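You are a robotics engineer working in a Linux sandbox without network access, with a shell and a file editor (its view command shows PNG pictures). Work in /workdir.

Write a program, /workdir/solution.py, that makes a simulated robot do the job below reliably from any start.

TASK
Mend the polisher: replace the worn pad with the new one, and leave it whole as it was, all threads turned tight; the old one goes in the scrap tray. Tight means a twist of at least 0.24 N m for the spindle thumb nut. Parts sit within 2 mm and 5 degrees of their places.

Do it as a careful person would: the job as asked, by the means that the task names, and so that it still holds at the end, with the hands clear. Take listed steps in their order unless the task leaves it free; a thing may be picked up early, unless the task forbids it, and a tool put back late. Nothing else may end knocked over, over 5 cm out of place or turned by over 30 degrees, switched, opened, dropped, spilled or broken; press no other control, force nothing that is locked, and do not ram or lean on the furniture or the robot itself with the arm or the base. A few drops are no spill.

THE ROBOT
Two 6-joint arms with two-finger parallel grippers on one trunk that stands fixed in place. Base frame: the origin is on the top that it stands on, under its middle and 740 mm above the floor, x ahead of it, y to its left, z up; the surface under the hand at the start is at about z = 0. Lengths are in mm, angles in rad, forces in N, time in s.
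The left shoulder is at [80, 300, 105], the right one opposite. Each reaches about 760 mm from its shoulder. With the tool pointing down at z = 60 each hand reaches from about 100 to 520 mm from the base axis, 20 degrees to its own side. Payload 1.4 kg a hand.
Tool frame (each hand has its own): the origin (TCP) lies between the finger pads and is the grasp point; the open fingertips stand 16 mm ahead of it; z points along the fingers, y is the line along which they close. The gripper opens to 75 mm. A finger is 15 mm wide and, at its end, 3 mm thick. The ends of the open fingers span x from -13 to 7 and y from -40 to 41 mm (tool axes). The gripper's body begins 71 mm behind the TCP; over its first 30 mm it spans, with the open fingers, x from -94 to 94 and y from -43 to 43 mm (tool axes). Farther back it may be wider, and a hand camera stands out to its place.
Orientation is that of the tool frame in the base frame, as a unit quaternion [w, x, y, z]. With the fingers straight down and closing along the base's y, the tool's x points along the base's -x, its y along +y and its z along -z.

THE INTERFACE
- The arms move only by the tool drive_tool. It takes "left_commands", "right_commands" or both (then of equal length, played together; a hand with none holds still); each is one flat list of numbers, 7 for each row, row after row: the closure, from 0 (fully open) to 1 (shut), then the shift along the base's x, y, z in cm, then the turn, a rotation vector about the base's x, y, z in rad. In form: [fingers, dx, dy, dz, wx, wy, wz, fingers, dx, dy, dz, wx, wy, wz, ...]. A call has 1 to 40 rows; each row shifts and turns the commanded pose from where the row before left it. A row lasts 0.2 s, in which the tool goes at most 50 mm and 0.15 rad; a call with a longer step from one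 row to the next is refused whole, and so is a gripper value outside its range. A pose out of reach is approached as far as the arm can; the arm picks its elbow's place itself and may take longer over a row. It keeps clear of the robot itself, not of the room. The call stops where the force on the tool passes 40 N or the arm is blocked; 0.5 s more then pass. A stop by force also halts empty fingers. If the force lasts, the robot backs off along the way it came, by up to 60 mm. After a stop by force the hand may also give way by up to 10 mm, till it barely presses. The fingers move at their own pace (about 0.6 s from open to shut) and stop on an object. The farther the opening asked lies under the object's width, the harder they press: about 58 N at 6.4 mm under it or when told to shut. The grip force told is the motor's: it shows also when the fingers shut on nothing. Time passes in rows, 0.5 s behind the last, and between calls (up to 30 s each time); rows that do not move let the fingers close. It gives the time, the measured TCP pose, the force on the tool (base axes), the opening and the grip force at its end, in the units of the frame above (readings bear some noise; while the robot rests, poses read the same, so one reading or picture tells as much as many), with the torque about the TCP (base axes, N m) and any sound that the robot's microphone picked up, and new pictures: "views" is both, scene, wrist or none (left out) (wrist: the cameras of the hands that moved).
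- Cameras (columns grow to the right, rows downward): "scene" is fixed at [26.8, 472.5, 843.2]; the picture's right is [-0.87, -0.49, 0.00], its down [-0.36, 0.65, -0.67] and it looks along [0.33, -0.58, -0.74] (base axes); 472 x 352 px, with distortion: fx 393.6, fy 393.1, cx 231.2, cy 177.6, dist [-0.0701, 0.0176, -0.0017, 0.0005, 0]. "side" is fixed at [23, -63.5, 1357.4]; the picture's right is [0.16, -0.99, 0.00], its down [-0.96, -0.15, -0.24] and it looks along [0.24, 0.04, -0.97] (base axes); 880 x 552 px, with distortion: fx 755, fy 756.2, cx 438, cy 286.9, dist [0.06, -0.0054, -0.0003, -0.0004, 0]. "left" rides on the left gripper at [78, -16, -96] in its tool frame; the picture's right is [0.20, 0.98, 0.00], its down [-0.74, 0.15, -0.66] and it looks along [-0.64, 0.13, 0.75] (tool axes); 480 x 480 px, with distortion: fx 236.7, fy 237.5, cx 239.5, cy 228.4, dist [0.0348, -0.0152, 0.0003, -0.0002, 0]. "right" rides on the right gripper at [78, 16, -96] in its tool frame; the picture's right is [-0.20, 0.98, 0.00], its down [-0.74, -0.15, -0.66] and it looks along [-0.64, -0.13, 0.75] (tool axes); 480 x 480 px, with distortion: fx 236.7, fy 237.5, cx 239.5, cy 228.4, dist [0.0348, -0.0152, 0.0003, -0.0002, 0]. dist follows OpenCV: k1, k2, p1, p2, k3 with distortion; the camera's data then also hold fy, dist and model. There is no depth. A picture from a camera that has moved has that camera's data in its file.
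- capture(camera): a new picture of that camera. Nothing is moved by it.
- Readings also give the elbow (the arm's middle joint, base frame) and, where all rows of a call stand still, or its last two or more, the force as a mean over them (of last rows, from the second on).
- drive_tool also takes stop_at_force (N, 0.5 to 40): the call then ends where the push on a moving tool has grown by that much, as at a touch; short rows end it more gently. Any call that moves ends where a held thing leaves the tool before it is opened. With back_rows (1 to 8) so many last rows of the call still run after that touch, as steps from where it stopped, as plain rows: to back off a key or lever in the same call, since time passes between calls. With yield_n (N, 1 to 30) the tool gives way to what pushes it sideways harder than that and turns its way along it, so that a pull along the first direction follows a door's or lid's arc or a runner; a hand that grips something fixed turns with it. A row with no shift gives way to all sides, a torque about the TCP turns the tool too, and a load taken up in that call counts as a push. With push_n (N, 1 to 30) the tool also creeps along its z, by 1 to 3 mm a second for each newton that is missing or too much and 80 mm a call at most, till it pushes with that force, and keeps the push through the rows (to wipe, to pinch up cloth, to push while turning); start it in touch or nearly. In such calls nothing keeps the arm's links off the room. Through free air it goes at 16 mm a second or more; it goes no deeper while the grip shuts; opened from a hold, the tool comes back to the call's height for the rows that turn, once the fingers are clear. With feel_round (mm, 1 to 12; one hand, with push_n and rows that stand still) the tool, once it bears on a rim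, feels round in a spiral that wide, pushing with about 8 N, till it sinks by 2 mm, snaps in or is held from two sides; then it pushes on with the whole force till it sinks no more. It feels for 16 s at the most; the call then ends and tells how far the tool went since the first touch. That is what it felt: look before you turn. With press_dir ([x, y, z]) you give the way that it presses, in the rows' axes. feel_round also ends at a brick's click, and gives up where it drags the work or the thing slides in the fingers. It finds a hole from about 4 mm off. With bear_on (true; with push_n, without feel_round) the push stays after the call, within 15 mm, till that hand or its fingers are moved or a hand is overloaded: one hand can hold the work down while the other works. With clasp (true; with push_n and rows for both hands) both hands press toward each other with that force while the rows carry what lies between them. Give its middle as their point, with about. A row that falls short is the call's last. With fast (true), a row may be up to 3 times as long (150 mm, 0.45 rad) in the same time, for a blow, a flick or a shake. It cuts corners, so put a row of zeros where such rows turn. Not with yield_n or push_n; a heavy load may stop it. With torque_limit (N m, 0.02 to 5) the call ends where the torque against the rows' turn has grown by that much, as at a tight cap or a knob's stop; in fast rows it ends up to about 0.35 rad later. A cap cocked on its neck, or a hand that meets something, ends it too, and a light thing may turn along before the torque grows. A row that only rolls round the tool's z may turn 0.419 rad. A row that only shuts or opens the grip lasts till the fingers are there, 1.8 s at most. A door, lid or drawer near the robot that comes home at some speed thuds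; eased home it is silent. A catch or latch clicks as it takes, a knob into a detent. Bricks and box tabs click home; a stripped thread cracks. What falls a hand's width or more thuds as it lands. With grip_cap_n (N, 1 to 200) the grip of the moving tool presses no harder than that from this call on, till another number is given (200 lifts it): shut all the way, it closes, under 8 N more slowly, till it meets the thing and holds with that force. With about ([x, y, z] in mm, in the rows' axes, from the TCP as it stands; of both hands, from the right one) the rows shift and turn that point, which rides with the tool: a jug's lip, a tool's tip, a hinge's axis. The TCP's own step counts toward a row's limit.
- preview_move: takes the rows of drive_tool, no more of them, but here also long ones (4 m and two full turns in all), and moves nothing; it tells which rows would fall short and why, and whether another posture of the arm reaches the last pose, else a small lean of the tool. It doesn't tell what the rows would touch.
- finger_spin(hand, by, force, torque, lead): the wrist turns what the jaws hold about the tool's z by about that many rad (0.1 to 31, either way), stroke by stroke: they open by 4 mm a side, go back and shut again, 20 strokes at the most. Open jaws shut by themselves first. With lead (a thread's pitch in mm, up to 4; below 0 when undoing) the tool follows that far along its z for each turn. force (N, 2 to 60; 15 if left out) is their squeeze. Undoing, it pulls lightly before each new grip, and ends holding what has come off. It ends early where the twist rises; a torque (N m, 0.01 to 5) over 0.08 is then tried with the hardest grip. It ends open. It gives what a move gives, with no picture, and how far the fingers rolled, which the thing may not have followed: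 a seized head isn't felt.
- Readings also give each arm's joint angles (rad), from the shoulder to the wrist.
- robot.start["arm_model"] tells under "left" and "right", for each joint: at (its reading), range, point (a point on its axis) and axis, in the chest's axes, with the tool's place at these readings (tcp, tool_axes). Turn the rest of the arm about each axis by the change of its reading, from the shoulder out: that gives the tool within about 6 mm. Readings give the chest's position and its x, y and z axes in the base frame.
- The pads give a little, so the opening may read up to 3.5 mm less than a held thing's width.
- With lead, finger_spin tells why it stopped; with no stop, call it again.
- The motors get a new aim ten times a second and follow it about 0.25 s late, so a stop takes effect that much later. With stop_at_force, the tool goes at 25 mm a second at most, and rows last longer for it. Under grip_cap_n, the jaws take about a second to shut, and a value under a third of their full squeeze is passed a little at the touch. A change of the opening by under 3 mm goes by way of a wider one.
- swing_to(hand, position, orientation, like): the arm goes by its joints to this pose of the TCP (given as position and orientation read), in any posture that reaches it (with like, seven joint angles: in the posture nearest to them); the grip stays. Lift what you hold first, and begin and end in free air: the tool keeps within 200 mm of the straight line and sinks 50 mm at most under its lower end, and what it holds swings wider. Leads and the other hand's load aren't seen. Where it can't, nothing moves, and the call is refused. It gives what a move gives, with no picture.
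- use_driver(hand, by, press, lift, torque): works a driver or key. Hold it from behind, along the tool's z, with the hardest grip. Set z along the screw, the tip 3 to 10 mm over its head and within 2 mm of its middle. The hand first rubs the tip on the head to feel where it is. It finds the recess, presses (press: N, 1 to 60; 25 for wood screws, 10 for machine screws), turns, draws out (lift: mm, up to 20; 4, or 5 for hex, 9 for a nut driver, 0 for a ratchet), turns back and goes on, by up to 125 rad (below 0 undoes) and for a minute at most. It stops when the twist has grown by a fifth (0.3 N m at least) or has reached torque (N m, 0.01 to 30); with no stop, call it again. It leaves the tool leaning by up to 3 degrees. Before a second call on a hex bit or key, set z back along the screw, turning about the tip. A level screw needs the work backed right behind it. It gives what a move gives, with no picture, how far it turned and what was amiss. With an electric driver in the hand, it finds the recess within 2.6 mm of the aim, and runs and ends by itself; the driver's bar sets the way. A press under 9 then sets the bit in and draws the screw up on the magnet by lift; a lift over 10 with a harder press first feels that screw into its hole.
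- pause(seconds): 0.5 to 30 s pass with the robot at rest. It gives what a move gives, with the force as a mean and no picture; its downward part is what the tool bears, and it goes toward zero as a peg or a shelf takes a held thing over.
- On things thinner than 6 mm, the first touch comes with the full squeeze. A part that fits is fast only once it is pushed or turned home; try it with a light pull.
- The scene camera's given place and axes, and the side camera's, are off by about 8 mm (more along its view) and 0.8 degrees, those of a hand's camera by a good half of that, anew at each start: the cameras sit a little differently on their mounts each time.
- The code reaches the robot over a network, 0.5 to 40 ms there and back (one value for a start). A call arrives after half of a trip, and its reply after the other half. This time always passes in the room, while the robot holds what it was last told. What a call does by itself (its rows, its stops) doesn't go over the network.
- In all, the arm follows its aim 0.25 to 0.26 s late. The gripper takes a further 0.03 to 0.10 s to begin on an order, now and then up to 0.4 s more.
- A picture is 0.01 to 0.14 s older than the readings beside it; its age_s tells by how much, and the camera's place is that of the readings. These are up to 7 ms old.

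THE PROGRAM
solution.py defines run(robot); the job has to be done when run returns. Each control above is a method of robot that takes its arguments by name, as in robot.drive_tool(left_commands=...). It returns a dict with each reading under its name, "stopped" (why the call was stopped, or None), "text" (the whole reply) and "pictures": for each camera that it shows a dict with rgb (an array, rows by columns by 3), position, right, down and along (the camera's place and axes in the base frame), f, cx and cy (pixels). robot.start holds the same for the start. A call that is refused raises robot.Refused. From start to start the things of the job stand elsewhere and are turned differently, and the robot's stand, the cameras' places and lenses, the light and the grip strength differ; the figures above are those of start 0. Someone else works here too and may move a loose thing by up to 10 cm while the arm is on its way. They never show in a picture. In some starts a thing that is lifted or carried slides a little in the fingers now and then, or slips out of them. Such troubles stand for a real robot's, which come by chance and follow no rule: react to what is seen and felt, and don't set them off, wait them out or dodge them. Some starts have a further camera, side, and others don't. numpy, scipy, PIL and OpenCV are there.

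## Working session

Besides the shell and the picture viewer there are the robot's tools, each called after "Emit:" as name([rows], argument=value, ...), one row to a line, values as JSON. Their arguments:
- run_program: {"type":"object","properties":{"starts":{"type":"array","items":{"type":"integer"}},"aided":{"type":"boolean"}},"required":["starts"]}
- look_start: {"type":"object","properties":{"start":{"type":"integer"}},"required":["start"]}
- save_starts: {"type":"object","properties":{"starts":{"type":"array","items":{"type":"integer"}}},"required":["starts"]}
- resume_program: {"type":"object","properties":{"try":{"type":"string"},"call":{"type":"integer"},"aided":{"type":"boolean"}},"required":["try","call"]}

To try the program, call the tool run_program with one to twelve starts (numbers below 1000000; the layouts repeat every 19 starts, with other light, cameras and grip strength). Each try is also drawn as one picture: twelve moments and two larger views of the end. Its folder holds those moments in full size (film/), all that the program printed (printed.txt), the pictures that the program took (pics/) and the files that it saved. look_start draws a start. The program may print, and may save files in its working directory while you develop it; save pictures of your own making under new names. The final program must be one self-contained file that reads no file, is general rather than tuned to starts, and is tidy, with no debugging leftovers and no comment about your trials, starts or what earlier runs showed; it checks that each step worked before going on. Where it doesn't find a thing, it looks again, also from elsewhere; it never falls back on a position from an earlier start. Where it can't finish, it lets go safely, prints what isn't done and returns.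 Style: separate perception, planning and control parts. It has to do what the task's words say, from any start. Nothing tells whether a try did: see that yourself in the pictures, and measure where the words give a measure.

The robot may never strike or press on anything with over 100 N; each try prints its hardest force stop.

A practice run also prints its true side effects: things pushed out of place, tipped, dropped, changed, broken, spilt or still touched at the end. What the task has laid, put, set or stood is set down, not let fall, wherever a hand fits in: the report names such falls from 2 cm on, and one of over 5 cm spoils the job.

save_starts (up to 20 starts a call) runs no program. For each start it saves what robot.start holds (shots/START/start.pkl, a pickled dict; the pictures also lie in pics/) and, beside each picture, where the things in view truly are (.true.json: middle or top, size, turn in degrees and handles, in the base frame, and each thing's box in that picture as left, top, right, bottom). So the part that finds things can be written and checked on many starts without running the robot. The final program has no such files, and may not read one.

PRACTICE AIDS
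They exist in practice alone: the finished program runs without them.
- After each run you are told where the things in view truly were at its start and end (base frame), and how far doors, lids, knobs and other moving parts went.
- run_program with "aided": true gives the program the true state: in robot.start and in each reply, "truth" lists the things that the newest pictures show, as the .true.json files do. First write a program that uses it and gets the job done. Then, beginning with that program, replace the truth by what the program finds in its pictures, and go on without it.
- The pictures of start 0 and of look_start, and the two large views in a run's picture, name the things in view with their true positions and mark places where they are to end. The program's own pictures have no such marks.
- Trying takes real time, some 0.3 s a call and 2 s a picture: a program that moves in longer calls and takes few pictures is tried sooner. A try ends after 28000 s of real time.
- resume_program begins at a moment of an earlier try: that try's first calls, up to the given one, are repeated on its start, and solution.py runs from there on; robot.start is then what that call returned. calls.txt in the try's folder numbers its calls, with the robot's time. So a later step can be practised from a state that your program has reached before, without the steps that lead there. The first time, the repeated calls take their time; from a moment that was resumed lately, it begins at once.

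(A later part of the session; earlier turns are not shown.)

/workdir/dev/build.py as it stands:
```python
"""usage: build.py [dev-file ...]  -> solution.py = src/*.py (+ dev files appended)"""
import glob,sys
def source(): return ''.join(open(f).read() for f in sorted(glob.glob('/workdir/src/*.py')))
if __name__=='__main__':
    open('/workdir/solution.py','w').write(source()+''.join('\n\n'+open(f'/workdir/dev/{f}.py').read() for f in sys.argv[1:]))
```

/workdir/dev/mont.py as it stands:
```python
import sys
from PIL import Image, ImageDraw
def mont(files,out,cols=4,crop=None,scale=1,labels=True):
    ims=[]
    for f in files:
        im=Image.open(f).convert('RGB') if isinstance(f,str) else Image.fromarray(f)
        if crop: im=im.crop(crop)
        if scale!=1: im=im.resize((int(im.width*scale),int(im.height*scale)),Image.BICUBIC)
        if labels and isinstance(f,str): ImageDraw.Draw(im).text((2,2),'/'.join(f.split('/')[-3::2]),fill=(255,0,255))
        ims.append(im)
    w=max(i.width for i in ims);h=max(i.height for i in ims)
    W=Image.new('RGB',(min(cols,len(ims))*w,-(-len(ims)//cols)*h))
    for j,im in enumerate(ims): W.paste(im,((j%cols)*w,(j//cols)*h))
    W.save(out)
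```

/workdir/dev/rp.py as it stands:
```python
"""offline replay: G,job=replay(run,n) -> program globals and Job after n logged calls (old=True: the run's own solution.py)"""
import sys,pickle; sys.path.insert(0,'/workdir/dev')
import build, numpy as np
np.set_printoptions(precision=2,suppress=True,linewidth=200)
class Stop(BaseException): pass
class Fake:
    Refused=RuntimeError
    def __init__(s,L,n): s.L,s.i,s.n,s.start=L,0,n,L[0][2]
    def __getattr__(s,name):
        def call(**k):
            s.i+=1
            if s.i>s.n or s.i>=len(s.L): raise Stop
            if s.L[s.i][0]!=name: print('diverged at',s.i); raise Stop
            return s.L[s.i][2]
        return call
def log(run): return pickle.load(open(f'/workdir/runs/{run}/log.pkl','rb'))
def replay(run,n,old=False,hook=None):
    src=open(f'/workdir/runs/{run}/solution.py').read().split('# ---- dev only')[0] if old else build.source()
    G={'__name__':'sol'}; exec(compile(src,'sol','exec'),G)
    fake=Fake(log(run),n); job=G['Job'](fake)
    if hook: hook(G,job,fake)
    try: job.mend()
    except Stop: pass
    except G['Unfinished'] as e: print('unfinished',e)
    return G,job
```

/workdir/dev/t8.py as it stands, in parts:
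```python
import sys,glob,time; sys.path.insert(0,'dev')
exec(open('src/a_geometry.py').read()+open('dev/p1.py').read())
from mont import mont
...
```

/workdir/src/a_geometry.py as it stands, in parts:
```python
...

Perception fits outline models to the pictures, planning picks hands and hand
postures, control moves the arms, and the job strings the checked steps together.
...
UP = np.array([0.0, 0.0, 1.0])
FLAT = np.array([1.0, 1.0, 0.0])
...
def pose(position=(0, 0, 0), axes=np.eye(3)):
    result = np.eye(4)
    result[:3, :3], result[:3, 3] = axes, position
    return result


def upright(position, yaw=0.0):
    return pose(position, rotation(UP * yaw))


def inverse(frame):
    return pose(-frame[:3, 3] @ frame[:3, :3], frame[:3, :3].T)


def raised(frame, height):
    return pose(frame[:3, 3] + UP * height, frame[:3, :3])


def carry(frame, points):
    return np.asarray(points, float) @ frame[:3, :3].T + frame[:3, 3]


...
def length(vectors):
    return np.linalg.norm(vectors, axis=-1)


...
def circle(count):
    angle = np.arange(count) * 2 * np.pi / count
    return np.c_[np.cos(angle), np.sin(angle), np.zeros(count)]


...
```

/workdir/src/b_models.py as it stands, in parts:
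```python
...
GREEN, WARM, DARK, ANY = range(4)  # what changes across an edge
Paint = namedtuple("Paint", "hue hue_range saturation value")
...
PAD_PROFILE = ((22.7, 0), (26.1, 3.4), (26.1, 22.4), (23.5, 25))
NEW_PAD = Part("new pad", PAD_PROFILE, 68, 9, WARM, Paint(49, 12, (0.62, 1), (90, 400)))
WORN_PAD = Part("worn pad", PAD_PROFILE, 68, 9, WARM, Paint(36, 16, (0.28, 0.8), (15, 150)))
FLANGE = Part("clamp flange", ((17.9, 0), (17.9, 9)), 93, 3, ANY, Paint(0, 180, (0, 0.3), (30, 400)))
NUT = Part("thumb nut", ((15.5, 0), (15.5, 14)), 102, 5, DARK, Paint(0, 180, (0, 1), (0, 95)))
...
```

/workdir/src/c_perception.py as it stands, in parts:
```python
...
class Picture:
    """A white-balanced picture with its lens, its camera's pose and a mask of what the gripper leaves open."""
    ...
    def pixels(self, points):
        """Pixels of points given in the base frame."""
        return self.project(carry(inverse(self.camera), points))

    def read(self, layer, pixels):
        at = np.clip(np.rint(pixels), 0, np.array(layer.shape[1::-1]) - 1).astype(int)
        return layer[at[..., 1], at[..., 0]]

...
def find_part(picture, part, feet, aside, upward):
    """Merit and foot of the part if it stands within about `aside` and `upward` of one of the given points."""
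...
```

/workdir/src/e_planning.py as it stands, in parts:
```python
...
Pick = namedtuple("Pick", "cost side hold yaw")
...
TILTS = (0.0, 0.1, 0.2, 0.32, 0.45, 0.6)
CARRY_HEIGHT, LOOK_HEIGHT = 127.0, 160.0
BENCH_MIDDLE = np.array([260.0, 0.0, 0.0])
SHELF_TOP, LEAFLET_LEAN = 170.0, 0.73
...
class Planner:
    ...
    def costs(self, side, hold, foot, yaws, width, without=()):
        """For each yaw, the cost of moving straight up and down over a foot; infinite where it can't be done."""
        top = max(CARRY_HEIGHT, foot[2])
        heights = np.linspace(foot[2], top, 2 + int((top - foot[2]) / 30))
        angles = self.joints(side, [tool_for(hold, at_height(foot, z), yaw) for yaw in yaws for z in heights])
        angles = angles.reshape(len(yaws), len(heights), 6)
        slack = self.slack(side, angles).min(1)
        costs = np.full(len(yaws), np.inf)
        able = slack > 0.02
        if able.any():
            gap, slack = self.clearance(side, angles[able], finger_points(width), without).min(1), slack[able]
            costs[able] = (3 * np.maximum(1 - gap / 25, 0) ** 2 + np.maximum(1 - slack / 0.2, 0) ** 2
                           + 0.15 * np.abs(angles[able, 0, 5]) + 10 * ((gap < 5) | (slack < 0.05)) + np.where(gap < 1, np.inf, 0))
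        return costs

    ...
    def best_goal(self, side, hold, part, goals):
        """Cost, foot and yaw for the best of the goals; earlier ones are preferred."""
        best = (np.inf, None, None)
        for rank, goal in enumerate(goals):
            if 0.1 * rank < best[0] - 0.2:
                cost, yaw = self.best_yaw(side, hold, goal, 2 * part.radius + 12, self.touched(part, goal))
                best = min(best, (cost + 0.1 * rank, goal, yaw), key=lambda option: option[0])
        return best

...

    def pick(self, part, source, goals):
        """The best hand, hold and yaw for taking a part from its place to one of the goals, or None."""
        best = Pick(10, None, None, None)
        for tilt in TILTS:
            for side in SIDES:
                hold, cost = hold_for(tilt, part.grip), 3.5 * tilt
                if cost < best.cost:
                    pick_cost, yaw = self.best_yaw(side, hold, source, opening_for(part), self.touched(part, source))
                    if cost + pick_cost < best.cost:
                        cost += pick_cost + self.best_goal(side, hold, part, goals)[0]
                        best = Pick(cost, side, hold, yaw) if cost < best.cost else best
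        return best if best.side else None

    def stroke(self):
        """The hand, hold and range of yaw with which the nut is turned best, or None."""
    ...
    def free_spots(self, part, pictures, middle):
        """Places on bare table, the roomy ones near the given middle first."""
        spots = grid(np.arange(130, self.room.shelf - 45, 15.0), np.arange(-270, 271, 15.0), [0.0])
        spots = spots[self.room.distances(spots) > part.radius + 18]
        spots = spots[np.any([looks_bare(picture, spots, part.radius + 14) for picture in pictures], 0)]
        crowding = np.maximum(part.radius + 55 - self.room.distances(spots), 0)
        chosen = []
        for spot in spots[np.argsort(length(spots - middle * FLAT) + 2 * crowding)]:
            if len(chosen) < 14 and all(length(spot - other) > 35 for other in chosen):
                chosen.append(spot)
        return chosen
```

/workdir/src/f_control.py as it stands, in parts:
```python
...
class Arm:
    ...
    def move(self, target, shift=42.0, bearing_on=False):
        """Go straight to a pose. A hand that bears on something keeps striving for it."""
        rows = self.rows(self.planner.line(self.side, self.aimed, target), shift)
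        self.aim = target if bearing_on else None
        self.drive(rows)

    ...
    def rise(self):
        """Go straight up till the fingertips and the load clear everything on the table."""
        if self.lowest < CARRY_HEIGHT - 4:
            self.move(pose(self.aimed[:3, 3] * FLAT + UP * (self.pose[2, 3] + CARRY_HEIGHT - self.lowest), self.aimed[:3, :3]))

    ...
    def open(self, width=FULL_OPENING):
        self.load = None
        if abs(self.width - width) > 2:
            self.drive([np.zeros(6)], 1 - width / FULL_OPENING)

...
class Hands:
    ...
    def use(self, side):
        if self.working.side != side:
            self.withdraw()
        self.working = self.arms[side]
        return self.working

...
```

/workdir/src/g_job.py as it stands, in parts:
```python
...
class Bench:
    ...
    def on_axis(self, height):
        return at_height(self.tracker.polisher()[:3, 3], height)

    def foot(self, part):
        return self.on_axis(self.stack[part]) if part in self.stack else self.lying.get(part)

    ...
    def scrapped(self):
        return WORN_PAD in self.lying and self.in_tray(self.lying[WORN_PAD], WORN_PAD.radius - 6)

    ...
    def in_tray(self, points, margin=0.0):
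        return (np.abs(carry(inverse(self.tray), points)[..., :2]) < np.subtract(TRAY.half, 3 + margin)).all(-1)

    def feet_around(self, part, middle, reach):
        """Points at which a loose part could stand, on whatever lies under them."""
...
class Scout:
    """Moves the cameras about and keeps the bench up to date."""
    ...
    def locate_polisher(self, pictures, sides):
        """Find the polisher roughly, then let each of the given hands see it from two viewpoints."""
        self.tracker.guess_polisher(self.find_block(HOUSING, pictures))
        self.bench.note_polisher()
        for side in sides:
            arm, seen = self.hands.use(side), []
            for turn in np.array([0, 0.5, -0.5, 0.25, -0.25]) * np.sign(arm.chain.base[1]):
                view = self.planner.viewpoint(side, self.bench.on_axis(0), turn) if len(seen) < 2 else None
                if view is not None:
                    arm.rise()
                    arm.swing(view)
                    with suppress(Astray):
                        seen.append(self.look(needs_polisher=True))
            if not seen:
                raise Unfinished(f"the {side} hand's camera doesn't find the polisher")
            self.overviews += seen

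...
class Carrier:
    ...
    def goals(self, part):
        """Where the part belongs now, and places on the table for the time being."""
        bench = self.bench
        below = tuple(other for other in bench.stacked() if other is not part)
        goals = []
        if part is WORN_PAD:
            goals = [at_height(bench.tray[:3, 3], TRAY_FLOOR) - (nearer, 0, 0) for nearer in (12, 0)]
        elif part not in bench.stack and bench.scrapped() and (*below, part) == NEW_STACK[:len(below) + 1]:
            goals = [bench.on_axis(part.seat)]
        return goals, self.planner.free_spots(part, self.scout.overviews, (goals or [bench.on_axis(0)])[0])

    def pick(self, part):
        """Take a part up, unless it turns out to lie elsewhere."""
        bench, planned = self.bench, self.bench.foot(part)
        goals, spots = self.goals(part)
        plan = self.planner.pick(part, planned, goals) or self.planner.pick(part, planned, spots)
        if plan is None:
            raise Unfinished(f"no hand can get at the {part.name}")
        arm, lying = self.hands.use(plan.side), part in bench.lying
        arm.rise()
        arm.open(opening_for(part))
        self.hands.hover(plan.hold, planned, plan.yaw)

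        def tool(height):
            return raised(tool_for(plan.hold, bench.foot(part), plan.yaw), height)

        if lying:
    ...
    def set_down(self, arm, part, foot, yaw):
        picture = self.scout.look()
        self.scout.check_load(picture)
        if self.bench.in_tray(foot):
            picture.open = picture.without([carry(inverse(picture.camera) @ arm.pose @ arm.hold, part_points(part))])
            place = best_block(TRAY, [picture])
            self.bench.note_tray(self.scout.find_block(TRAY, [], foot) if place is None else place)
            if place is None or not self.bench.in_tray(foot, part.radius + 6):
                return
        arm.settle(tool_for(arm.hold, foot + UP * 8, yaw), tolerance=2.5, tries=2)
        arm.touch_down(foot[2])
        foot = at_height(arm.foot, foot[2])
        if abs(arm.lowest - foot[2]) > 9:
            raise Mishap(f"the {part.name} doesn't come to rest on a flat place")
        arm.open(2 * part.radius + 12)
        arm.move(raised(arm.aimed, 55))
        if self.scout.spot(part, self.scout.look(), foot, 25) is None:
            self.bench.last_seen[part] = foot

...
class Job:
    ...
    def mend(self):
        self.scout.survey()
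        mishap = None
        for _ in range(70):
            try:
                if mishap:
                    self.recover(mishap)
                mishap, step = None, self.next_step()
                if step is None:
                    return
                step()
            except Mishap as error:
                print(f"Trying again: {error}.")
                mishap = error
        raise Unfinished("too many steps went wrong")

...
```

View /workdir/runs/010_start11/pics/000_side.png

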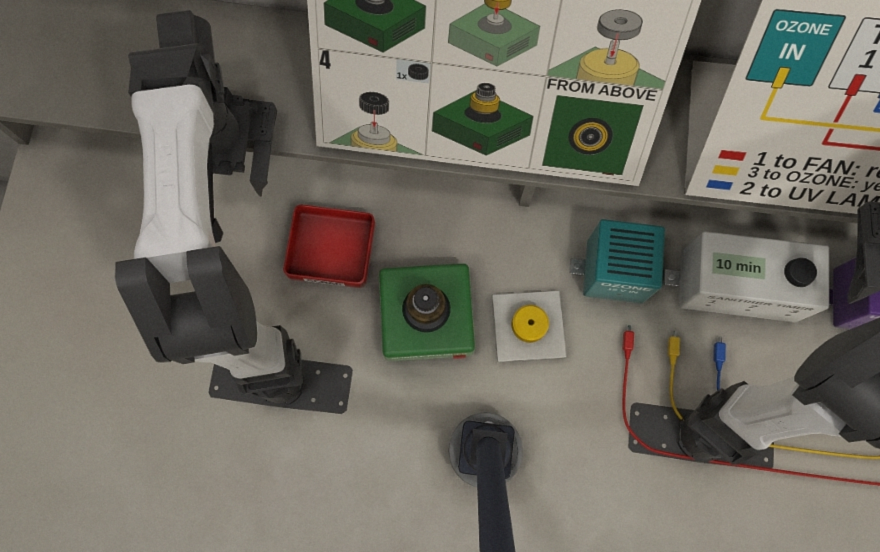

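```bash
cd /workdir; cat > dev/ed.py <<'E'
def sub(f,a,b,n=1):
    f='/workdir/src/'+{'a':'a_geometry.py','b':'b_models.py','c':'c_perception.py','d':'d_tracker.py','e':'e_planning.py','f':'f_control.py','g':'g_job.py'}[f]
    s=open(f).read(); assert s.count(a)>=1,(f,a); open(f,'w').write(s.replace(a,b) if n==0 else s.replace(a,b,n))
E
python - <<'E'
import sys; sys.path.insert(0,'dev')
from ed import sub
sub('b','"worn pad", PAD_PROFILE, 68, 9, WARM','"worn pad", PAD_PROFILE, 68, 9, ANY')
sub('b','Paint(36, 16, (0.28, 0.8), (15, 150))','Paint(38, 18, (0.28, 0.85), (15, 150))')
sub('e',"np.arange(130, self.room.shelf - 45, 15.0), np.arange(-270, 271, 15.0), [0.0])\n","""np.arange(60, self.room.shelf - 45, 15.0), np.arange(-450, 451, 15.0), [0.0])
        spots = spots[np.min([length(spots - chain.base) for chain in self.tracker.chains.values()], 0) > 160]
""")
sub('e',"len(chosen) < 14","len(chosen) < 20")
sub('e','''    def pick(self, part, source, goals):
        """The best hand, hold and yaw for taking a part from its place to one of the goals, or None."""
        best = Pick(10, None, None, None)''','''    def pick(self, part, source, goals, limit=np.inf):
        """The best hand, hold and yaw for taking a part from its place to one of the goals, or None."""
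        best = Pick(limit, None, None, None)''')
sub('e',"+ 10 * ((gap < 5)","+ CRAMPED * ((gap < 5)")
sub('e','BENCH_MIDDLE =','CRAMPED = 10.0  # the cost of a posture with next to no room\nBENCH_MIDDLE =')
sub('e',"2 * part.radius + 12, self.touched","2 * part.radius + 10, self.touched")
sub('g',"arm.open(2 * part.radius + 12)","arm.open(2 * part.radius + 10)")
sub('g',"for nearer in (12, 0)]","for nearer in (0, 10, 18)]")
sub('g',"""        plan = self.planner.pick(part, planned, goals) or self.planner.pick(part, planned, spots)
""","""        plan = self.planner.pick(part, planned, goals, np.inf if lying else CRAMPED) or self.planner.pick(part, planned, spots)
""")
sub('g',"""        bench, planned = self.bench, self.bench.foot(part)
        goals""","""        bench, planned, lying = self.bench, self.bench.foot(part), part in self.bench.lying
        goals""")
sub('g',"arm, lying = self.hands.use(plan.side), part in bench.lying","arm = self.hands.use(plan.side)")
sub('g',"        arm.move(raised(arm.aimed, 55))\n","        arm.rise()\n")
sub('g',"not self.bench.in_tray(foot, part.radius + 6)","not self.bench.in_tray(foot, part.radius + 2)")
sub('g',"range(70)","range(32)")
sub('e','''        best = Pick(limit, None, None, None)
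        for tilt in TILTS:''','''        best = Pick(limit, None, None, None)
        for tilt in TILTS if goals else ():''')
E
cat > /tmp/a.py <<'E'
import sys,time; sys.path.insert(0,'/workdir/dev')
from rp import *
G,job=replay('010_start11',106); globals().update({k:v for k,v in G.items() if k!='__name__'})
pl=job.hands.planner; b=job.bench; arm=job.hands.working
sp=pl.free_spots(NUT,job.scout.overviews,b.on_axis(0)); print(np.array(sp)[:,:2].tolist()); t=time.time()
print(pl.best_goal('left',job.turner.stroke.hold,NUT,sp),time.time()-t)
p=pl.pick(FLANGE,b.on_axis(93),sp); print(p.cost,p.side,pl.best_goal(p.side,p.hold,FLANGE,sp),time.time()-t)
G,job=replay('010_start10',70); globals().update({k:v for k,v in G.items() if k!='__name__'})
print(job.hands.planner.pick(WORN_PAD,job.bench.on_axis(68),job.carrier.goals(WORN_PAD)[0]))
for run,n in (('010_start1',124),('010_start0',126),('010_start4',178)):
    G0,job=replay(run,n,old=True); pic=job.hands.working; 
    L=log(run); p=Picture(L[n][2]['pictures'][L[n][1]['camera']]); p.camera=pic.pose@job.bench.tracker.mounts[pic.side]
    print(find_part(p,WORN_PAD,job.bench.feet_around(G0['WORN_PAD'],BENCH_MIDDLE,400),5,1.5), job.bench.last_seen[G0['WORN_PAD']])
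E
python /tmp/a.py; python dev/build.py spy
```

```text
[[60.0, 120.0], [90.0, 90.0], [300.0, 15.0], [90.0, -45.0], [75.0, -105.0], [105.0, -135.0], [195.0, 390.0], [240.0, 390.0], [150.0, -150.0], [285.0, 390.0], [210.0, 435.0], [255.0, 435.0], [150.0, 450.0], [300.0, 435.0], [210.0, -375.0], [195.0, -420.0], [150.0, -435.0]]
(np.float64(1.252724204266647), array([210., 435.,   0.]), np.float64(0.7324837321373688)) 0.3374607563018799
1.4004816461220408 right (np.float64(0.6136657586230952), array([ 105., -135.,    0.]), np.float64(2.103980261911336)) 2.396451950073242
Pick(cost=np.float64(4.1253088246003315), side='left', hold=array([[-0.83,  0.  , -0.56,  7.45],
       [ 0.  ,  1.  ,  0.  ,  0.  ],
       [ 0.56,  0.  , -0.83, 25.43],
       [ 0.  ,  0.  ,  0.  ,  1.  ]]), yaw=np.float64(-0.6214955670262859))
(np.float64(0.574438288592922), array([302.69, 165.67,   3.16])) [302.69 165.51   4.  ]
(np.float64(0.4401728975046517), array([469.04,  79.24,   2.  ])) [469.25  77.02   4.  ]
(np.float64(0.6618594492845437), array([312.84, 107.52,   4.14])) [308.49 109.     4.  ]
```

Emit:
run_program(starts=[0,1,4,10,11], aided=true)

```text
start 0: the program ran to its end; ended at 510 s after 295 calls; force stops 0; side effects: none; picture: runs/011_start0/film.png
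truly, at the start (base frame, mm): spindle polisher middle [217.0, 41.0, 58.0], turned -70.0 degrees; new pad middle [335.0, -90.0, 21.0], turned -70.0 degrees; clamp flange middle [217.0, 41.0, 97.0], turned -70.0 degrees; spindle thumb nut middle [217.0, 41.0, 109.0], turned -70.0 degrees; worn pad middle [217.0, 41.0, 81.0], turned -70.0 degrees; scrap top [475.0, 79.0, 4.0], turned 65.0 degrees; yellow plug middle [380.0, -305.0, 7.0], turned 90.0 degrees; red plug middle [380.0, -240.0, 7.0], turned 90.0 degrees; blue plug middle [380.0, -370.0, 7.0], turned 90.0 degrees; pad board middle [335.0, -90.0, 4.0], turned -70.0 degrees; scrap tray middle [475.0, 79.0, 15.0], turned 65.0 degrees; wiring chart middle [641.0, -470.0, 303.0], turned -90.0 degrees; polisher leaflet middle [641.0, 33.0, 303.0], turned -90.0 degrees
truly, at the end (base frame, mm): spindle polisher middle [216.0, 41.0, 58.0], turned -71.0 degrees; new pad middle [216.0, 41.0, 80.0], turned -42.0 degrees; clamp flange middle [216.0, 41.0, 97.0], turned -82.0 degrees; spindle thumb nut middle [216.0, 41.0, 109.0], turned -80.0 degrees; worn pad middle [473.0, 95.0, 17.0], turned -17.0 degrees; scrap top [475.0, 79.0, 4.0], turned 65.0 degrees; yellow plug middle [380.0, -305.0, 7.0], turned 90.0 degrees; red plug middle [380.0, -240.0, 7.0], turned 90.0 degrees; blue plug middle [380.0, -370.0, 7.0], turned 90.0 degrees; pad board middle [335.0, -90.0, 4.0], turned -70.0 degrees; scrap tray middle [475.0, 79.0, 15.0], turned 65.0 degrees; wiring chart middle [641.0, -470.0, 303.0], turned -90.0 degrees
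The polisher is mended.
cpu 24

start 1: the program ran to its end; ended at 367 s after 236 calls; force stops 0; side effects: none; picture: runs/011_start1/film.png
truly, at the start (base frame, mm): spindle polisher middle [171.0, 17.0, 58.0], turned -91.0 degrees; new pad middle [143.0, -131.0, 21.0], turned -91.0 degrees; clamp flange middle [171.0, 17.0, 97.0], turned -91.0 degrees; spindle thumb nut middle [171.0, 17.0, 109.0], turned -91.0 degrees; worn pad middle [171.0, 17.0, 81.0], turned -91.0 degrees; scrap top [315.0, 160.0, 4.0], turned -90.0 degrees; red plug middle [230.0, -290.0, 7.0], turned 90.0 degrees; yellow plug middle [230.0, -355.0, 7.0], turned 90.0 degrees; scrap tray middle [315.0, 160.0, 15.0], turned -90.0 degrees; blue plug middle [230.0, -420.0, 7.0], turned 90.0 degrees; pad board middle [143.0, -131.0, 4.0], turned -91.0 degrees; polisher leaflet middle [497.0, -72.0, 303.0], turned -90.0 degrees; wiring chart middle [491.0, -520.0, 303.0], turned -90.0 degrees
truly, at the end (base frame, mm): spindle polisher middle [171.0, 17.0, 58.0], turned -91.0 degrees; new pad middle [171.0, 16.0, 81.0], turned -119.0 degrees; clamp flange middle [67.0, 134.0, 5.0], turned -54.0 degrees; spindle thumb nut middle [184.0, 144.0, 7.0], turned -18.0 degrees; worn pad middle [304.0, 160.0, 17.0], turned -19.0 degrees; scrap top [315.0, 160.0, 4.0], turned -90.0 degrees; yellow plug middle [230.0, -355.0, 7.0], turned 90.0 degrees; red plug middle [230.0, -290.0, 7.0], turned 90.0 degrees; blue plug middle [230.0, -420.0, 7.0], turned 90.0 degrees; scrap tray middle [315.0, 160.0, 15.0], turned -90.0 degrees; pad board middle [143.0, -131.0, 4.0], turned -91.0 degrees; wiring chart middle [491.0, -520.0, 303.0], turned -90.0 degrees; polisher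 leaflet middle [497.0, -72.0, 303.0], turned -90.0 degrees
Giving up: too many steps went wrong.
Not done: the clamp flange isn't on the spindle; the thumb nut isn't on the spindle; the nut hasn't been tightened.
cpu 38

start 4: the program ran to its end; ended at 511 s after 342 calls; force stops 0; side effects: none; picture: runs/011_start4/film.png
truly, at the start (base frame, mm): spindle polisher middle [323.0, -98.0, 58.0], turned -84.0 degrees; new pad middle [216.0, -240.0, 21.0], turned -94.0 degrees; clamp flange middle [323.0, -98.0, 97.0], turned -84.0 degrees; spindle thumb nut middle [323.0, -98.0, 109.0], turned -84.0 degrees; worn pad middle [323.0, -98.0, 81.0], turned -84.0 degrees; scrap top [315.0, 110.0, 4.0], turned -90.0 degrees; yellow plug middle [230.0, -405.0, 7.0], turned 90.0 degrees; red plug middle [230.0, -340.0, 7.0], turned 90.0 degrees; blue plug middle [230.0, -470.0, 7.0], turned 90.0 degrees; pad board middle [216.0, -240.0, 4.0], turned -94.0 degrees; scrap tray middle [315.0, 110.0, 15.0], turned -90.0 degrees; wiring chart middle [491.0, -570.0, 303.0], turned -90.0 degrees; polisher leaflet middle [491.0, -78.0, 303.0], turned -91.0 degrees
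truly, at the end (base frame, mm): spindle polisher middle [323.0, -98.0, 58.0], turned -84.0 degrees; new pad middle [323.0, -98.0, 81.0], turned -65.0 degrees; clamp flange middle [323.0, -98.0, 98.0], turned -66.0 degrees; spindle thumb nut middle [198.0, -107.0, 7.0], turned -34.0 degrees; worn pad middle [318.0, 111.0, 17.0], turned -97.0 degrees; scrap top [316.0, 111.0, 4.0], turned -90.0 degrees; red plug middle [230.0, -340.0, 7.0], turned 90.0 degrees; yellow plug middle [230.0, -405.0, 7.0], turned 90.0 degrees; pad board middle [216.0, -240.0, 4.0], turned -94.0 degrees; blue plug middle [230.0, -470.0, 7.0], turned 90.0 degrees; scrap tray middle [316.0, 111.0, 15.0], turned -90.0 degrees; polisher leaflet middle [491.0, -78.0, 303.0], turned -91.0 degrees; wiring chart middle [491.0, -570.0, 303.0], turned -90.0 degrees
Giving up: too many steps went wrong.
Not done: the thumb nut isn't on the spindle; the nut hasn't been tightened.
cpu 49

start 10: the program ran to its end; ended at 432 s after 255 calls; force stops 0; side effects: none; picture: runs/011_start10/film.png
truly, at the start (base frame, mm): spindle polisher middle [287.0, 131.0, 58.0], turned -43.0 degrees; new pad middle [321.0, -121.0, 21.0], turned -94.0 degrees; clamp flange middle [287.0, 131.0, 97.0], turned -43.0 degrees; spindle thumb nut middle [287.0, 131.0, 109.0], turned -43.0 degrees; worn pad middle [287.0, 131.0, 81.0], turned -43.0 degrees; scrap top [465.0, 110.0, 4.0], turned -90.0 degrees; red plug middle [380.0, -340.0, 7.0], turned 90.0 degrees; yellow plug middle [380.0, -405.0, 7.0], turned 90.0 degrees; blue plug middle [380.0, -470.0, 7.0], turned 90.0 degrees; pad board middle [321.0, -121.0, 4.0], turned -94.0 degrees; scrap tray middle [465.0, 110.0, 15.0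], turned -90.0 degrees; polisher leaflet middle [642.0, -90.0, 303.0], turned -91.0 degrees; wiring chart middle [641.0, -570.0, 303.0], turned -90.0 degrees
truly, at the end (base frame, mm): spindle polisher middle [287.0, 131.0, 58.0], turned -43.0 degrees; new pad middle [287.0, 131.0, 80.0], turned -73.0 degrees; clamp flange middle [287.0, 131.0, 97.0], turned -44.0 degrees; spindle thumb nut middle [287.0, 131.0, 109.0], turned -103.0 degrees; worn pad middle [446.0, 107.0, 17.0], turned -55.0 degrees; scrap top [458.0, 107.0, 4.0], turned -89.0 degrees; red plug middle [380.0, -340.0, 7.0], turned 90.0 degrees; yellow plug middle [380.0, -405.0, 7.0], turned 90.0 degrees; blue plug middle [380.0, -470.0, 7.0], turned 90.0 degrees; pad board middle [321.0, -121.0, 4.0], turned -94.0 degrees; scrap tray middle [458.0, 107.0, 15.0], turned -89.0 degrees
The polisher is mended.
cpu 21

start 11: the program ran to its end; ended at 550 s after 338 calls; force stops 0; side effects: none; picture: runs/011_start11/film.png
truly, at the start (base frame, mm): spindle polisher middle [182.0, 105.0, 58.0], turned -79.0 degrees; new pad middle [185.0, -45.0, 21.0], turned -79.0 degrees; clamp flange middle [182.0, 105.0, 97.0], turned -79.0 degrees; spindle thumb nut middle [182.0, 105.0, 109.0], turned -79.0 degrees; worn pad middle [182.0, 105.0, 81.0], turned -79.0 degrees; scrap top [265.0, 260.0, 4.0], turned -90.0 degrees; scrap tray middle [265.0, 260.0, 15.0], turned -90.0 degrees; wiring chart middle [441.0, -420.0, 303.0], turned -90.0 degrees; blue plug middle [180.0, -320.0, 7.0], turned 90.0 degrees; yellow plug middle [180.0, -255.0, 7.0], turned 90.0 degrees; red plug middle [180.0, -190.0, 7.0], turned 90.0 degrees; polisher leaflet middle [447.0, 59.0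, 303.0], turned -90.0 degrees
truly, at the end (base frame, mm): spindle polisher middle [182.0, 105.0, 58.0], turned -79.0 degrees; new pad middle [182.0, 105.0, 80.0], turned -90.0 degrees; clamp flange middle [182.0, 105.0, 97.0], turned -79.0 degrees; spindle thumb nut middle [182.0, 105.0, 109.0], turned -113.0 degrees; worn pad middle [248.0, 261.0, 17.0], turned -26.0 degrees; scrap top [265.0, 260.0, 4.0], turned -90.0 degrees; blue plug middle [180.0, -320.0, 7.0], turned 90.0 degrees; yellow plug middle [180.0, -255.0, 7.0], turned 90.0 degrees; scrap tray middle [265.0, 260.0, 15.0], turned -90.0 degrees; red plug middle [180.0, -190.0, 7.0], turned 90.0 degrees; wiring chart middle [441.0, -420.0, 303.0], turned -90.0 degrees; pad board middle [185.0, -45.0, 4.0], turned -79.0 degrees; polisher leaflet middle [447.0, 59.0, 303.0], turned -90.0 degrees
The polisher is mended.
cpu 24
```

```bash
cd /workdir; cp -r src /tmp/src_011; T(){ grep -v '^      #' runs/$1/trace.txt | sed -n "/$2/,\$p" | grep -v 'observe' | cut -c1-150 | head -$3; }; T 011_start1 '== put_on_spindle' 48; echo; T 011_start4 'put_on_spindle right clamp' 42
```

```text
== put_on_spindle right new pad 1.25
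   check_load  -> None share 0.84 moved [-0.1 -0.1 -1.1  0.3 -0.1 -0. ] foot-axis [  0.2  -1.3 128. ]
   settle [167.   17.8 143.1] -> None miss [-0.1  0.  -1.2 -0.3  0.  -0. ]
   check_load  -> None share 0.86 moved [ 0.1 -0.  -0.1  0.1  0.2 -0. ] foot-axis [ -1.    0.6 121.2]
   settle [166.7  17.7 143. ] -> None miss [-0.2  1.3  1.5  0.  -0.1 -0.3]
   check_load  -> None share 0.84 moved [ 0.1 -0.  -0.1  0.3  0.1 -0. ] foot-axis [  0.1  -1.3 118.6]
   settle [166.7  17.6 142.9] -> None miss [-0.6 -1.3 -1.5 -0.4  0.  -0.1]
   check_load  -> None share 0.88 moved [-0.   0.   0.1 -0.1 -0.   0. ] foot-axis [  0.6   1.3 121.3]
   settle [166.7  17.6 143. ] -> None miss [-0.5  0.9  0.8 -0.2  0.1  0. ]
   press_down 11.17 -> -1.41 low 106.6
   press_down 42.59 -> 3.62 low 69.0
   on_spindle new pad  -> True share 0.94 z 68.8
== pick clamp flange
   pick clamp flange [ 62.8 136.   -0.5]  inf -> <left c0.5 tilt0.10 -0.6> 
== withdraw
   settle [ 62.3 136.3  83.9] -> None miss [-0.5  2.8 -2.1 -0.2  0.1  0.1]
   spot clamp flange  [ 62.8 136.   -0.5] 125 -> None share 0.31
== find clamp flange
   on_spindle clamp flange  -> False share 1.00 z 0.0
   spot clamp flange  [260.   0.   0.] 400 -> [ 62.6 136.7  -0.9] share 0.47
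== pick clamp flange
   pick clamp flange [ 62.6 136.7  -0.9]  inf -> <left c0.5 tilt0.10 -0.6> 
   settle [ 62.1 137.   83.5] -> None miss [-0.6 -0.4  1.2 -0.3  0.2 -0.3]
   spot clamp flange  [ 62.6 136.7  -0.9] 125 -> [ 61.5 137.2   0.1] share 0.16
   settle [ 61.  137.5  34.5] -> None miss [ 0.1 -0.7 -0.7  0.1 -0.1 -0.2]
   spot clamp flange  [ 61.5 137.2   0.1] 25 -> None share 0.38
== find clamp flange
   on_spindle clamp flange  -> False share 1.00 z 0.0
   spot clamp flange  [260.   0.   0.] 400 -> [ 62.1 136.7  -0.3] share 0.53
== pick clamp flange
   pick clamp flange [ 62.1 136.7  -0.3]  inf -> <left c0.5 tilt0.10 -0.6> 
   settle [ 61.6 137.   84.2] -> None miss [-1.   0.1  0.5 -0.2  0.1 -0.5]
   spot clamp flange  [ 62.1 136.7  -0.3] 125 -> [ 61.4 137.2   0.3] share 0.21
   settle [ 60.9 137.6  34.7] -> None miss [ 1.7  1.2 -1.7  0.2  0.2  0. ]
   spot clamp flange  [ 61.4 137.2   0.3] 25 -> None share 0.36
== find clamp flange
   on_spindle clamp flange  -> False share 1.00 z 0.0
   spot clamp flange  [260.   0.   0.] 400 -> [ 62.4 137.2  -0.2] share 0.49
== pick clamp flange
   pick clamp flange [ 62.4 137.2  -0.2]  inf -> <left c0.5 tilt0.10 -0.6> 
   settle [ 61.9 137.5  84.2] -> None miss [ 0.5 -0.6  0.7 -0.4 -0.2 -0.6]
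   spot clamp flange  [ 62.4 137.2  -0.2] 125 -> None share 0.38
== find clamp flange
   on_spindle clamp flange  -> False share 1.00 z 0.0
   spot clamp flange  [260.   0.   0.] 400 -> [ 62.3 137.   -0.2] share 0.40
== pick clamp flange
   pick clamp flange [ 62.3 137.   -0.2]  inf -> <left c0.5 tilt0.10 -0.6> 
   settle [ 61.8 137.3  84.3] -> None miss [-1.9 -1.   1.   0.  -0.  -0.1]

== put_on_spindle right clamp flange 0.05
   check_load  -> None share 0.92 moved [ 1.3 -0.2  1.5 -0.1  0.3  0. ] foot-axis [ -1.7   3.4 129.9]
   settle [ 319.8 -100.8  138.5] -> None miss [-0.4 -0.2 -0.3  0.1  0.3  0.4]
   check_load  -> None share 0.87 moved [ 0.2  0.1 -0.2  0.1  0.  -0.1] foot-axis [  0.4   0.1 120.2]
   press_down 12.23 -> 0.03 low 108.0
   press_down 19.02 -> 5.22 low 94.2
   on_spindle clamp flange  -> True share 0.82 z 94.3
== pick thumb nut
   pick thumb nut [ 196.3 -105.9   -1.8]  inf -> <right c1.5 tilt0.32 1.4> 
   settle [ 195.4 -109.8   85.1] -> None miss [ 1.4  0.5 -2.  -0.1  0.4 -0. ]
   spot thumb nut  [ 196.3 -105.9   -1.8] 125 -> [ 195.4 -104.8   -2.3] share 0.45
   settle [ 194.6 -108.8   39.6] -> None miss [ 2.  -0.5 -0.4  0.  -0.  -0.3]
   spot thumb nut  [ 195.4 -104.8   -2.3] 25 -> [ 195.5 -104.3   -2.3] share 0.50
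   settle [ 194.7 -108.3   19.6] -> None miss [ 0.8  1.1 -0.1 -0.1 -0.2 -0.2]
   press_down 9.13 -> 8.74 low 2.5
   shut_on thumb nut -> True low 2.4
   pull -> True 
== clear_hands
== set_down right thumb nut [ 195. -105.    0.] 1.17
   check_load  -> None share 0.69 moved [ 0.9 -0.6  3.  -0.   0.9  0. ] foot-axis [-128.2   -4.7  124.2]
   settle [ 192.7 -108.9   27.8] -> None miss [-1.6 -1.2 -1.2 -0.3  0.5  0.2]
   press_down 13.28 -> 4.34 low 0.3
   spot thumb nut  [ 196.4 -105.1    0. ] 25 -> [ 198.  -107.5   -1.6] share 0.35
== withdraw
```

```bash
cd /workdir; sed -n '/== screw_on/,$p' runs/011_start0/trace.txt | grep -v 'settle\|capture' | grep 'c=1.00\|==\|shut_on\|on_sp' | sed 's/ d=\[[^]]*\]//' | cut -c1-190 | tail -48
```

```text
== screw_on
      #225 t=361.5 r n=1 c=1.00 w=0.00 p=[206.6, 48.5, 136.1] F=[-0.3, 1.0, 1.7] Mz=0.0 W=31.0 
   shut_on thumb nut 24 -> True low 113.9
      #226 t=365.7 r n=16 c=1.00 w=-3.99 p=[210.2, 49.4, 135.5] F=[-0.1, 0.5, 1.1] Mz=0.06 W=31.0  nut 116.0/76.0
      #230 t=373.8 r n=1 c=1.00 w=0.00 p=[207.0, 48.4, 134.9] F=[0.9, 0.1, 0.8] Mz=-0.02 W=30.2 
   shut_on thumb nut 24 -> True low 113.0
      #231 t=378.3 r n=16 c=1.00 w=-3.99 p=[210.4, 49.4, 134.7] F=[-0.3, -3.6, 0.3] Mz=0.06 W=30.2  nut 115.0/-153.0
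      #235 t=386.2 r n=1 c=1.00 w=0.00 p=[207.6, 48.3, 132.7] F=[-0.3, -1.4, -0.4] Mz=-0.05 W=31.0 
   shut_on thumb nut 24 -> True low 110.8
      #236 t=391.2 r n=16 c=1.00 w=-3.99 p=[209.4, 50.6, 133.0] F=[-0.5, -0.2, 0.2] Mz=0.04 W=31.0  nut 114.0/-23.0
      #241 t=400.8 r n=1 c=1.00 w=0.00 p=[207.5, 48.6, 133.1] F=[0.1, 0.0, 0.5] Mz=-0.02 W=30.8 
   shut_on thumb nut 24 -> True low 111.2
      #242 t=404.9 r n=16 c=1.00 w=-3.99 p=[209.3, 50.1, 133.1] F=[-2.4, -4.5, -3.6] Mz=0.11 W=30.8  nut 113.0/109.0
      #247 t=414.6 r n=1 c=1.00 w=0.00 p=[208.1, 48.0, 130.6] F=[-1.5, -1.7, 0.2] Mz=0.01 W=30.4 
   shut_on thumb nut 24 -> True low 108.8
      #248 t=419.3 r n=16 c=1.00 w=-3.99 p=[209.2, 50.3, 130.6] F=[-0.6, -5.1, -3.1] Mz=0.09 W=30.4  nut 112.0/-121.0
      #253 t=429.0 r n=1 c=1.00 w=0.00 p=[207.2, 49.0, 128.9] F=[-0.2, -2.6, 1.0] Mz=0.06 W=31.0 
   shut_on thumb nut 24 -> True low 107.0
      #254 t=432.7 r n=16 c=1.00 w=-3.99 p=[209.7, 50.2, 129.5] F=[2.0, 2.9, 0.9] Mz=0.07 W=31.0  nut 112.0/10.0
      #259 t=442.5 r n=1 c=1.00 w=0.00 p=[206.7, 48.5, 129.4] F=[-0.7, 0.0, 0.0] Mz=-0.01 W=30.8 
   shut_on thumb nut 24 -> True low 107.4
      #260 t=447.9 r n=16 c=1.00 w=-3.99 p=[210.3, 49.5, 129.5] F=[2.0, 4.3, 1.7] Mz=0.06 W=30.4  nut 111.0/143.0
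      #265 t=457.5 r n=1 c=1.00 w=0.00 p=[207.2, 48.5, 127.6] F=[-0.8, -1.5, 0.3] Mz=0.03 W=30.8 
   shut_on thumb nut 24 -> True low 105.7
      #266 t=462.1 r n=16 c=1.00 w=-3.99 p=[209.4, 49.7, 127.6] F=[-2.1, -6.0, -2.8] Mz=0.09 W=30.8  nut 110.0/-87.0
      #270 t=469.8 r n=1 c=1.00 w=0.00 p=[208.0, 48.3, 131.0] F=[0.0, 0.9, 0.5] Mz=-0.02 W=31.0 
   shut_on thumb nut 24 -> True low 109.2
      #271 t=473.9 r n=16 c=1.00 w=-3.98 p=[209.9, 50.5, 130.6] F=[0.9, 0.8, 2.5] Mz=0.02 W=31.1  nut 109.0/45.0
      #276 t=483.6 r n=1 c=1.00 w=0.00 p=[208.4, 48.5, 127.8] F=[-1.4, -1.5, -0.3] Mz=-0.05 W=30.4 
   shut_on thumb nut 24 -> True low 106.0
      #277 t=486.4 r n=16 c=1.00 w=-3.99 p=[207.6, 49.9, 126.6] F=[-0.8, 0.7, 0.2] Mz=-0.06 W=30.4 stopped in row 8 (right hand): the torque grew by the amount asked; the commanded pose is n
== tighten right 
      #282 t=494.3 r n=1 c=1.00 w=0.00 p=[208.8, 48.4, 126.6] F=[-0.7, -1.5, 0.0] Mz=0.01 W=30.8 
   shut_on thumb nut 55 -> True low 104.7
      #283 t=495.3 r n=2 c=1.00 w=-0.05 p=[207.3, 49.3, 127.0] F=[1.3, 2.0, 1.7] Mz=0.19 W=30.8  nut 109.0/-62.0
      #284 t=496.2 r n=2 c=1.00 w=-0.05 p=[207.0, 49.3, 126.7] F=[-1.2, -5.0, -2.0] Mz=0.39 W=30.8  nut 109.0/-65.0
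      #285 t=497.2 r n=2 c=1.00 w=-0.05 p=[207.8, 48.9, 126.7] F=[-0.4, -4.7, -3.1] Mz=0.4 W=30.8  nut 109.0/-67.0
      #286 t=498.2 r n=2 c=1.00 w=-0.05 p=[207.1, 49.2, 127.0] F=[3.5, 5.7, 2.4] Mz=0.5 W=30.8  nut 109.0/-70.0
      #287 t=499.2 r n=2 c=1.00 w=-0.05 p=[206.8, 49.5, 126.8] F=[2.5, 3.5, 1.5] Mz=0.57 W=30.8  nut 109.0/-72.0
      #288 t=500.1 r n=2 c=1.00 w=-0.05 p=[207.9, 48.8, 126.7] F=[2.9, 5.8, 2.8] Mz=0.55 W=30.8  nut 109.0/-75.0
      #289 t=501.1 r n=2 c=1.00 w=-0.05 p=[207.4, 49.0, 126.5] F=[0.3, -3.8, -3.3] Mz=0.58 W=30.8  nut 109.0/-77.0
      #290 t=502.1 r n=2 c=1.00 w=-0.05 p=[206.4, 48.9, 126.4] F=[-0.9, -8.3, -5.5] Mz=0.7 W=30.8  nut 109.0/-80.0
      #291 t=502.8 r n=1 c=1.00 w=0.00 p=[206.6, 49.0, 126.5] F=[0.5, -3.4, -2.6] Mz=0.57 W=30.8 
   on_spindle thumb nut  -> False share 0.50 z 102.0
== clear_hands
== withdraw
```

```bash
cd /workdir; cat > dev/ds.py <<'E'
"""ds.py run ... -> data/<run>.pkl : every Scout.look picture with tracked camera pose and truth"""
import sys,os,pickle; sys.path.insert(0,'/workdir/dev')
from rp import *
os.makedirs('/workdir/data',exist_ok=True)
for run in sys.argv[1:]:
    out=[]
    def hook(G,job,fake):
        f=G['Scout'].look
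        def look(s,*a,**k):
            p=f(s,*a,**k); arm=s.hands.working; n,kw,o=fake.L[fake.i]
            out.append(dict(run=run,i=fake.i,caller=sys._getframe(1).f_code.co_name,side=arm.side,camera=p.camera.copy(),open=np.packbits(p.open),data=o['pictures'][arm.side],
                truth={t['name']:t for t in o.get('truth',[])},pol=s.tracker.state[:3].copy(),load=arm.load and arm.load.name,pose=arm.pose,hold=arm.hold,
                stack={k.name:v for k,v in s.bench.stack.items()},lying={k.name:v for k,v in s.bench.lying.items()},tray=s.bench.tray,board=s.bench.board,shelf=s.bench.room.shelf))
            return p
        G['Scout'].look=look
    replay(run,10**6,old=True,hook=hook)
    pickle.dump(out,open(f'/workdir/data/{run}.pkl','wb')); print(run,len(out))
E
(python dev/ds.py 011_start0 011_start1 011_start10 > /tmp/o1 2>&1 &  python dev/ds.py 011_start4 011_start11 > /tmp/o2 2>&1; wait); cat /tmp/o1 /tmp/o2; grep -B2 'spot.*None' runs/011_start1/trace.txt | grep capture | cut -c1-14 | head -4 | tr '\n' ' '; echo; grep -B2 'spot.*None' runs/011_start4/trace.txt | grep 'capture\|spot' | cut -c1-70 | head -12;  for s in 0 10 11; do grep -B2 'spot.*None\|on_spindle.*False' runs/011_start$s/trace.txt | grep 'capture\|spot\|on_sp' | cut -c1-70 | head -8; done
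```

```text
011_start0 36
unfinished too many steps went wrong
011_start1 49
011_start10 31
unfinished too many steps went wrong
011_start4 69
011_start11 35
      #103 cap       #158 cap       #166 cap       #174 cap 
      #154 capture {'camera': 'right'} [('w pad', [216.0, -240.0, 21.0
   spot clamp flange  [198.3 -11.8   0. ] 25 -> None share 0.44
   spot clamp flange  [260.   0.   0.] 400 -> None share 0.19
   spot clamp flange  [260.   0.   0.] 400 -> None share 0.19
   spot clamp flange  [260.   0.   0.] 400 -> None share 0.21
   spot clamp flange  [260.   0.   0.] 400 -> None share 0.26
   spot clamp flange  [260.   0.   0.] 400 -> None share 0.21
      #207 capture {'camera': 'right'} [('w pad', [323.0, -99.0, 81.0]
   spot clamp flange  [198.5 -13.    0.2] 125 -> None share 0.18
   spot clamp flange  [260.   0.   0.] 400 -> None share 0.39
   spot clamp flange  [260.   0.   0.] 400 -> None share 0.17
      #217 capture {'camera': 'right'} [('w pad', [323.0, -99.0, 81.0]
      #294 capture {'camera': 'right'} [('w pad', [216.0, 41.0, 80.0],
   on_spindle thumb nut  -> False share 0.50 z 102.0
      #337 capture {'camera': 'left'} [('w pad', [182.0, 105.0, 80.0],
   on_spindle thumb nut  -> False share 0.53 z 102.0
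```

```bash
cd /workdir; cat > dev/bm.py <<'E'
"""helpers for the picture data set"""
import sys,pickle,glob; sys.path.insert(0,'/workdir/dev')
import build; exec(build.source())
from mont import mont
np.set_printoptions(precision=1,suppress=True,linewidth=200)
NAMES={NUT:'spindle thumb nut',FLANGE:'clamp flange',WORN_PAD:'worn pad',NEW_PAD:'new pad'}
BY={p.name:p for p in NAMES}
def load(pat='*'):
    for f in sorted(glob.glob(f'/workdir/data/{pat}.pkl')): yield from pickle.load(open(f,'rb'))
def pic(d):
    p=Picture(d['data']); p.camera=d['camera']; p.open=np.unpackbits(d['open']).reshape(480,480); return p
def true_foot(d,part):
    t,pol=d['truth'].get(NAMES[part]),d['truth'].get('spindle polisher')
    if t is None or pol is None or t['tilt']>5: return None
    yaw=(d['pol'][2]-np.radians(pol['yaw'])+np.pi/4)%(np.pi/2)-np.pi/4
    return carry(upright(d['pol']*FLAT,yaw),np.array(t['centre'])-np.array(pol['centre'])*FLAT-UP*part.height/2)
def crop(p,point,size=60,out=240,marks=()):
    c=p.pixels(np.array(point)); s=size*p.focal[0]/carry(inverse(p.camera),point)[2]/2; k=out/2/s
    im=cv2.warpAffine(np.clip(p.rgb*1.3,0,255).astype(np.uint8),np.array([[k,0,out/2-k*c[0]],[0,k,out/2-k*c[1]]]),(out,out),flags=cv2.INTER_CUBIC)
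    for m in marks: cv2.circle(im,tuple(np.rint((m-c)*k+out/2).astype(int).tolist()),1,(255,0,255),-1)
    return im
E
cat > /tmp/a.py <<'E'
import sys; sys.path.insert(0,'/workdir/dev')
from bm import *
ims=[];seen=set()
for d in load():
    p=pic(d); f=true_foot(d,FLANGE)
    if f is not None and f[2]<20 and d['caller'] in('pick','set_down') and d['load'] is None and length((f-d['pose'][:3,3])*FLAT)<30:
        key=(d['run'],d['caller'],int(d['pose'][2,3]//30))
        if key not in seen: seen.add(key); ims.append(crop(p,f+UP*5,70,200))
for d in load():
    if d['caller']=='screw_on' or d['caller']=='put_on_spindle' and d['load'] is None and 'clamp flange' in d['stack']:
        p=pic(d); ims.append(crop(p,d['pol']*FLAT+UP*103,70,200))
print(len(ims)); mont(ims[:21],'/tmp/m.png',cols=7)
E
python /tmp/a.py
```

```text
21
```

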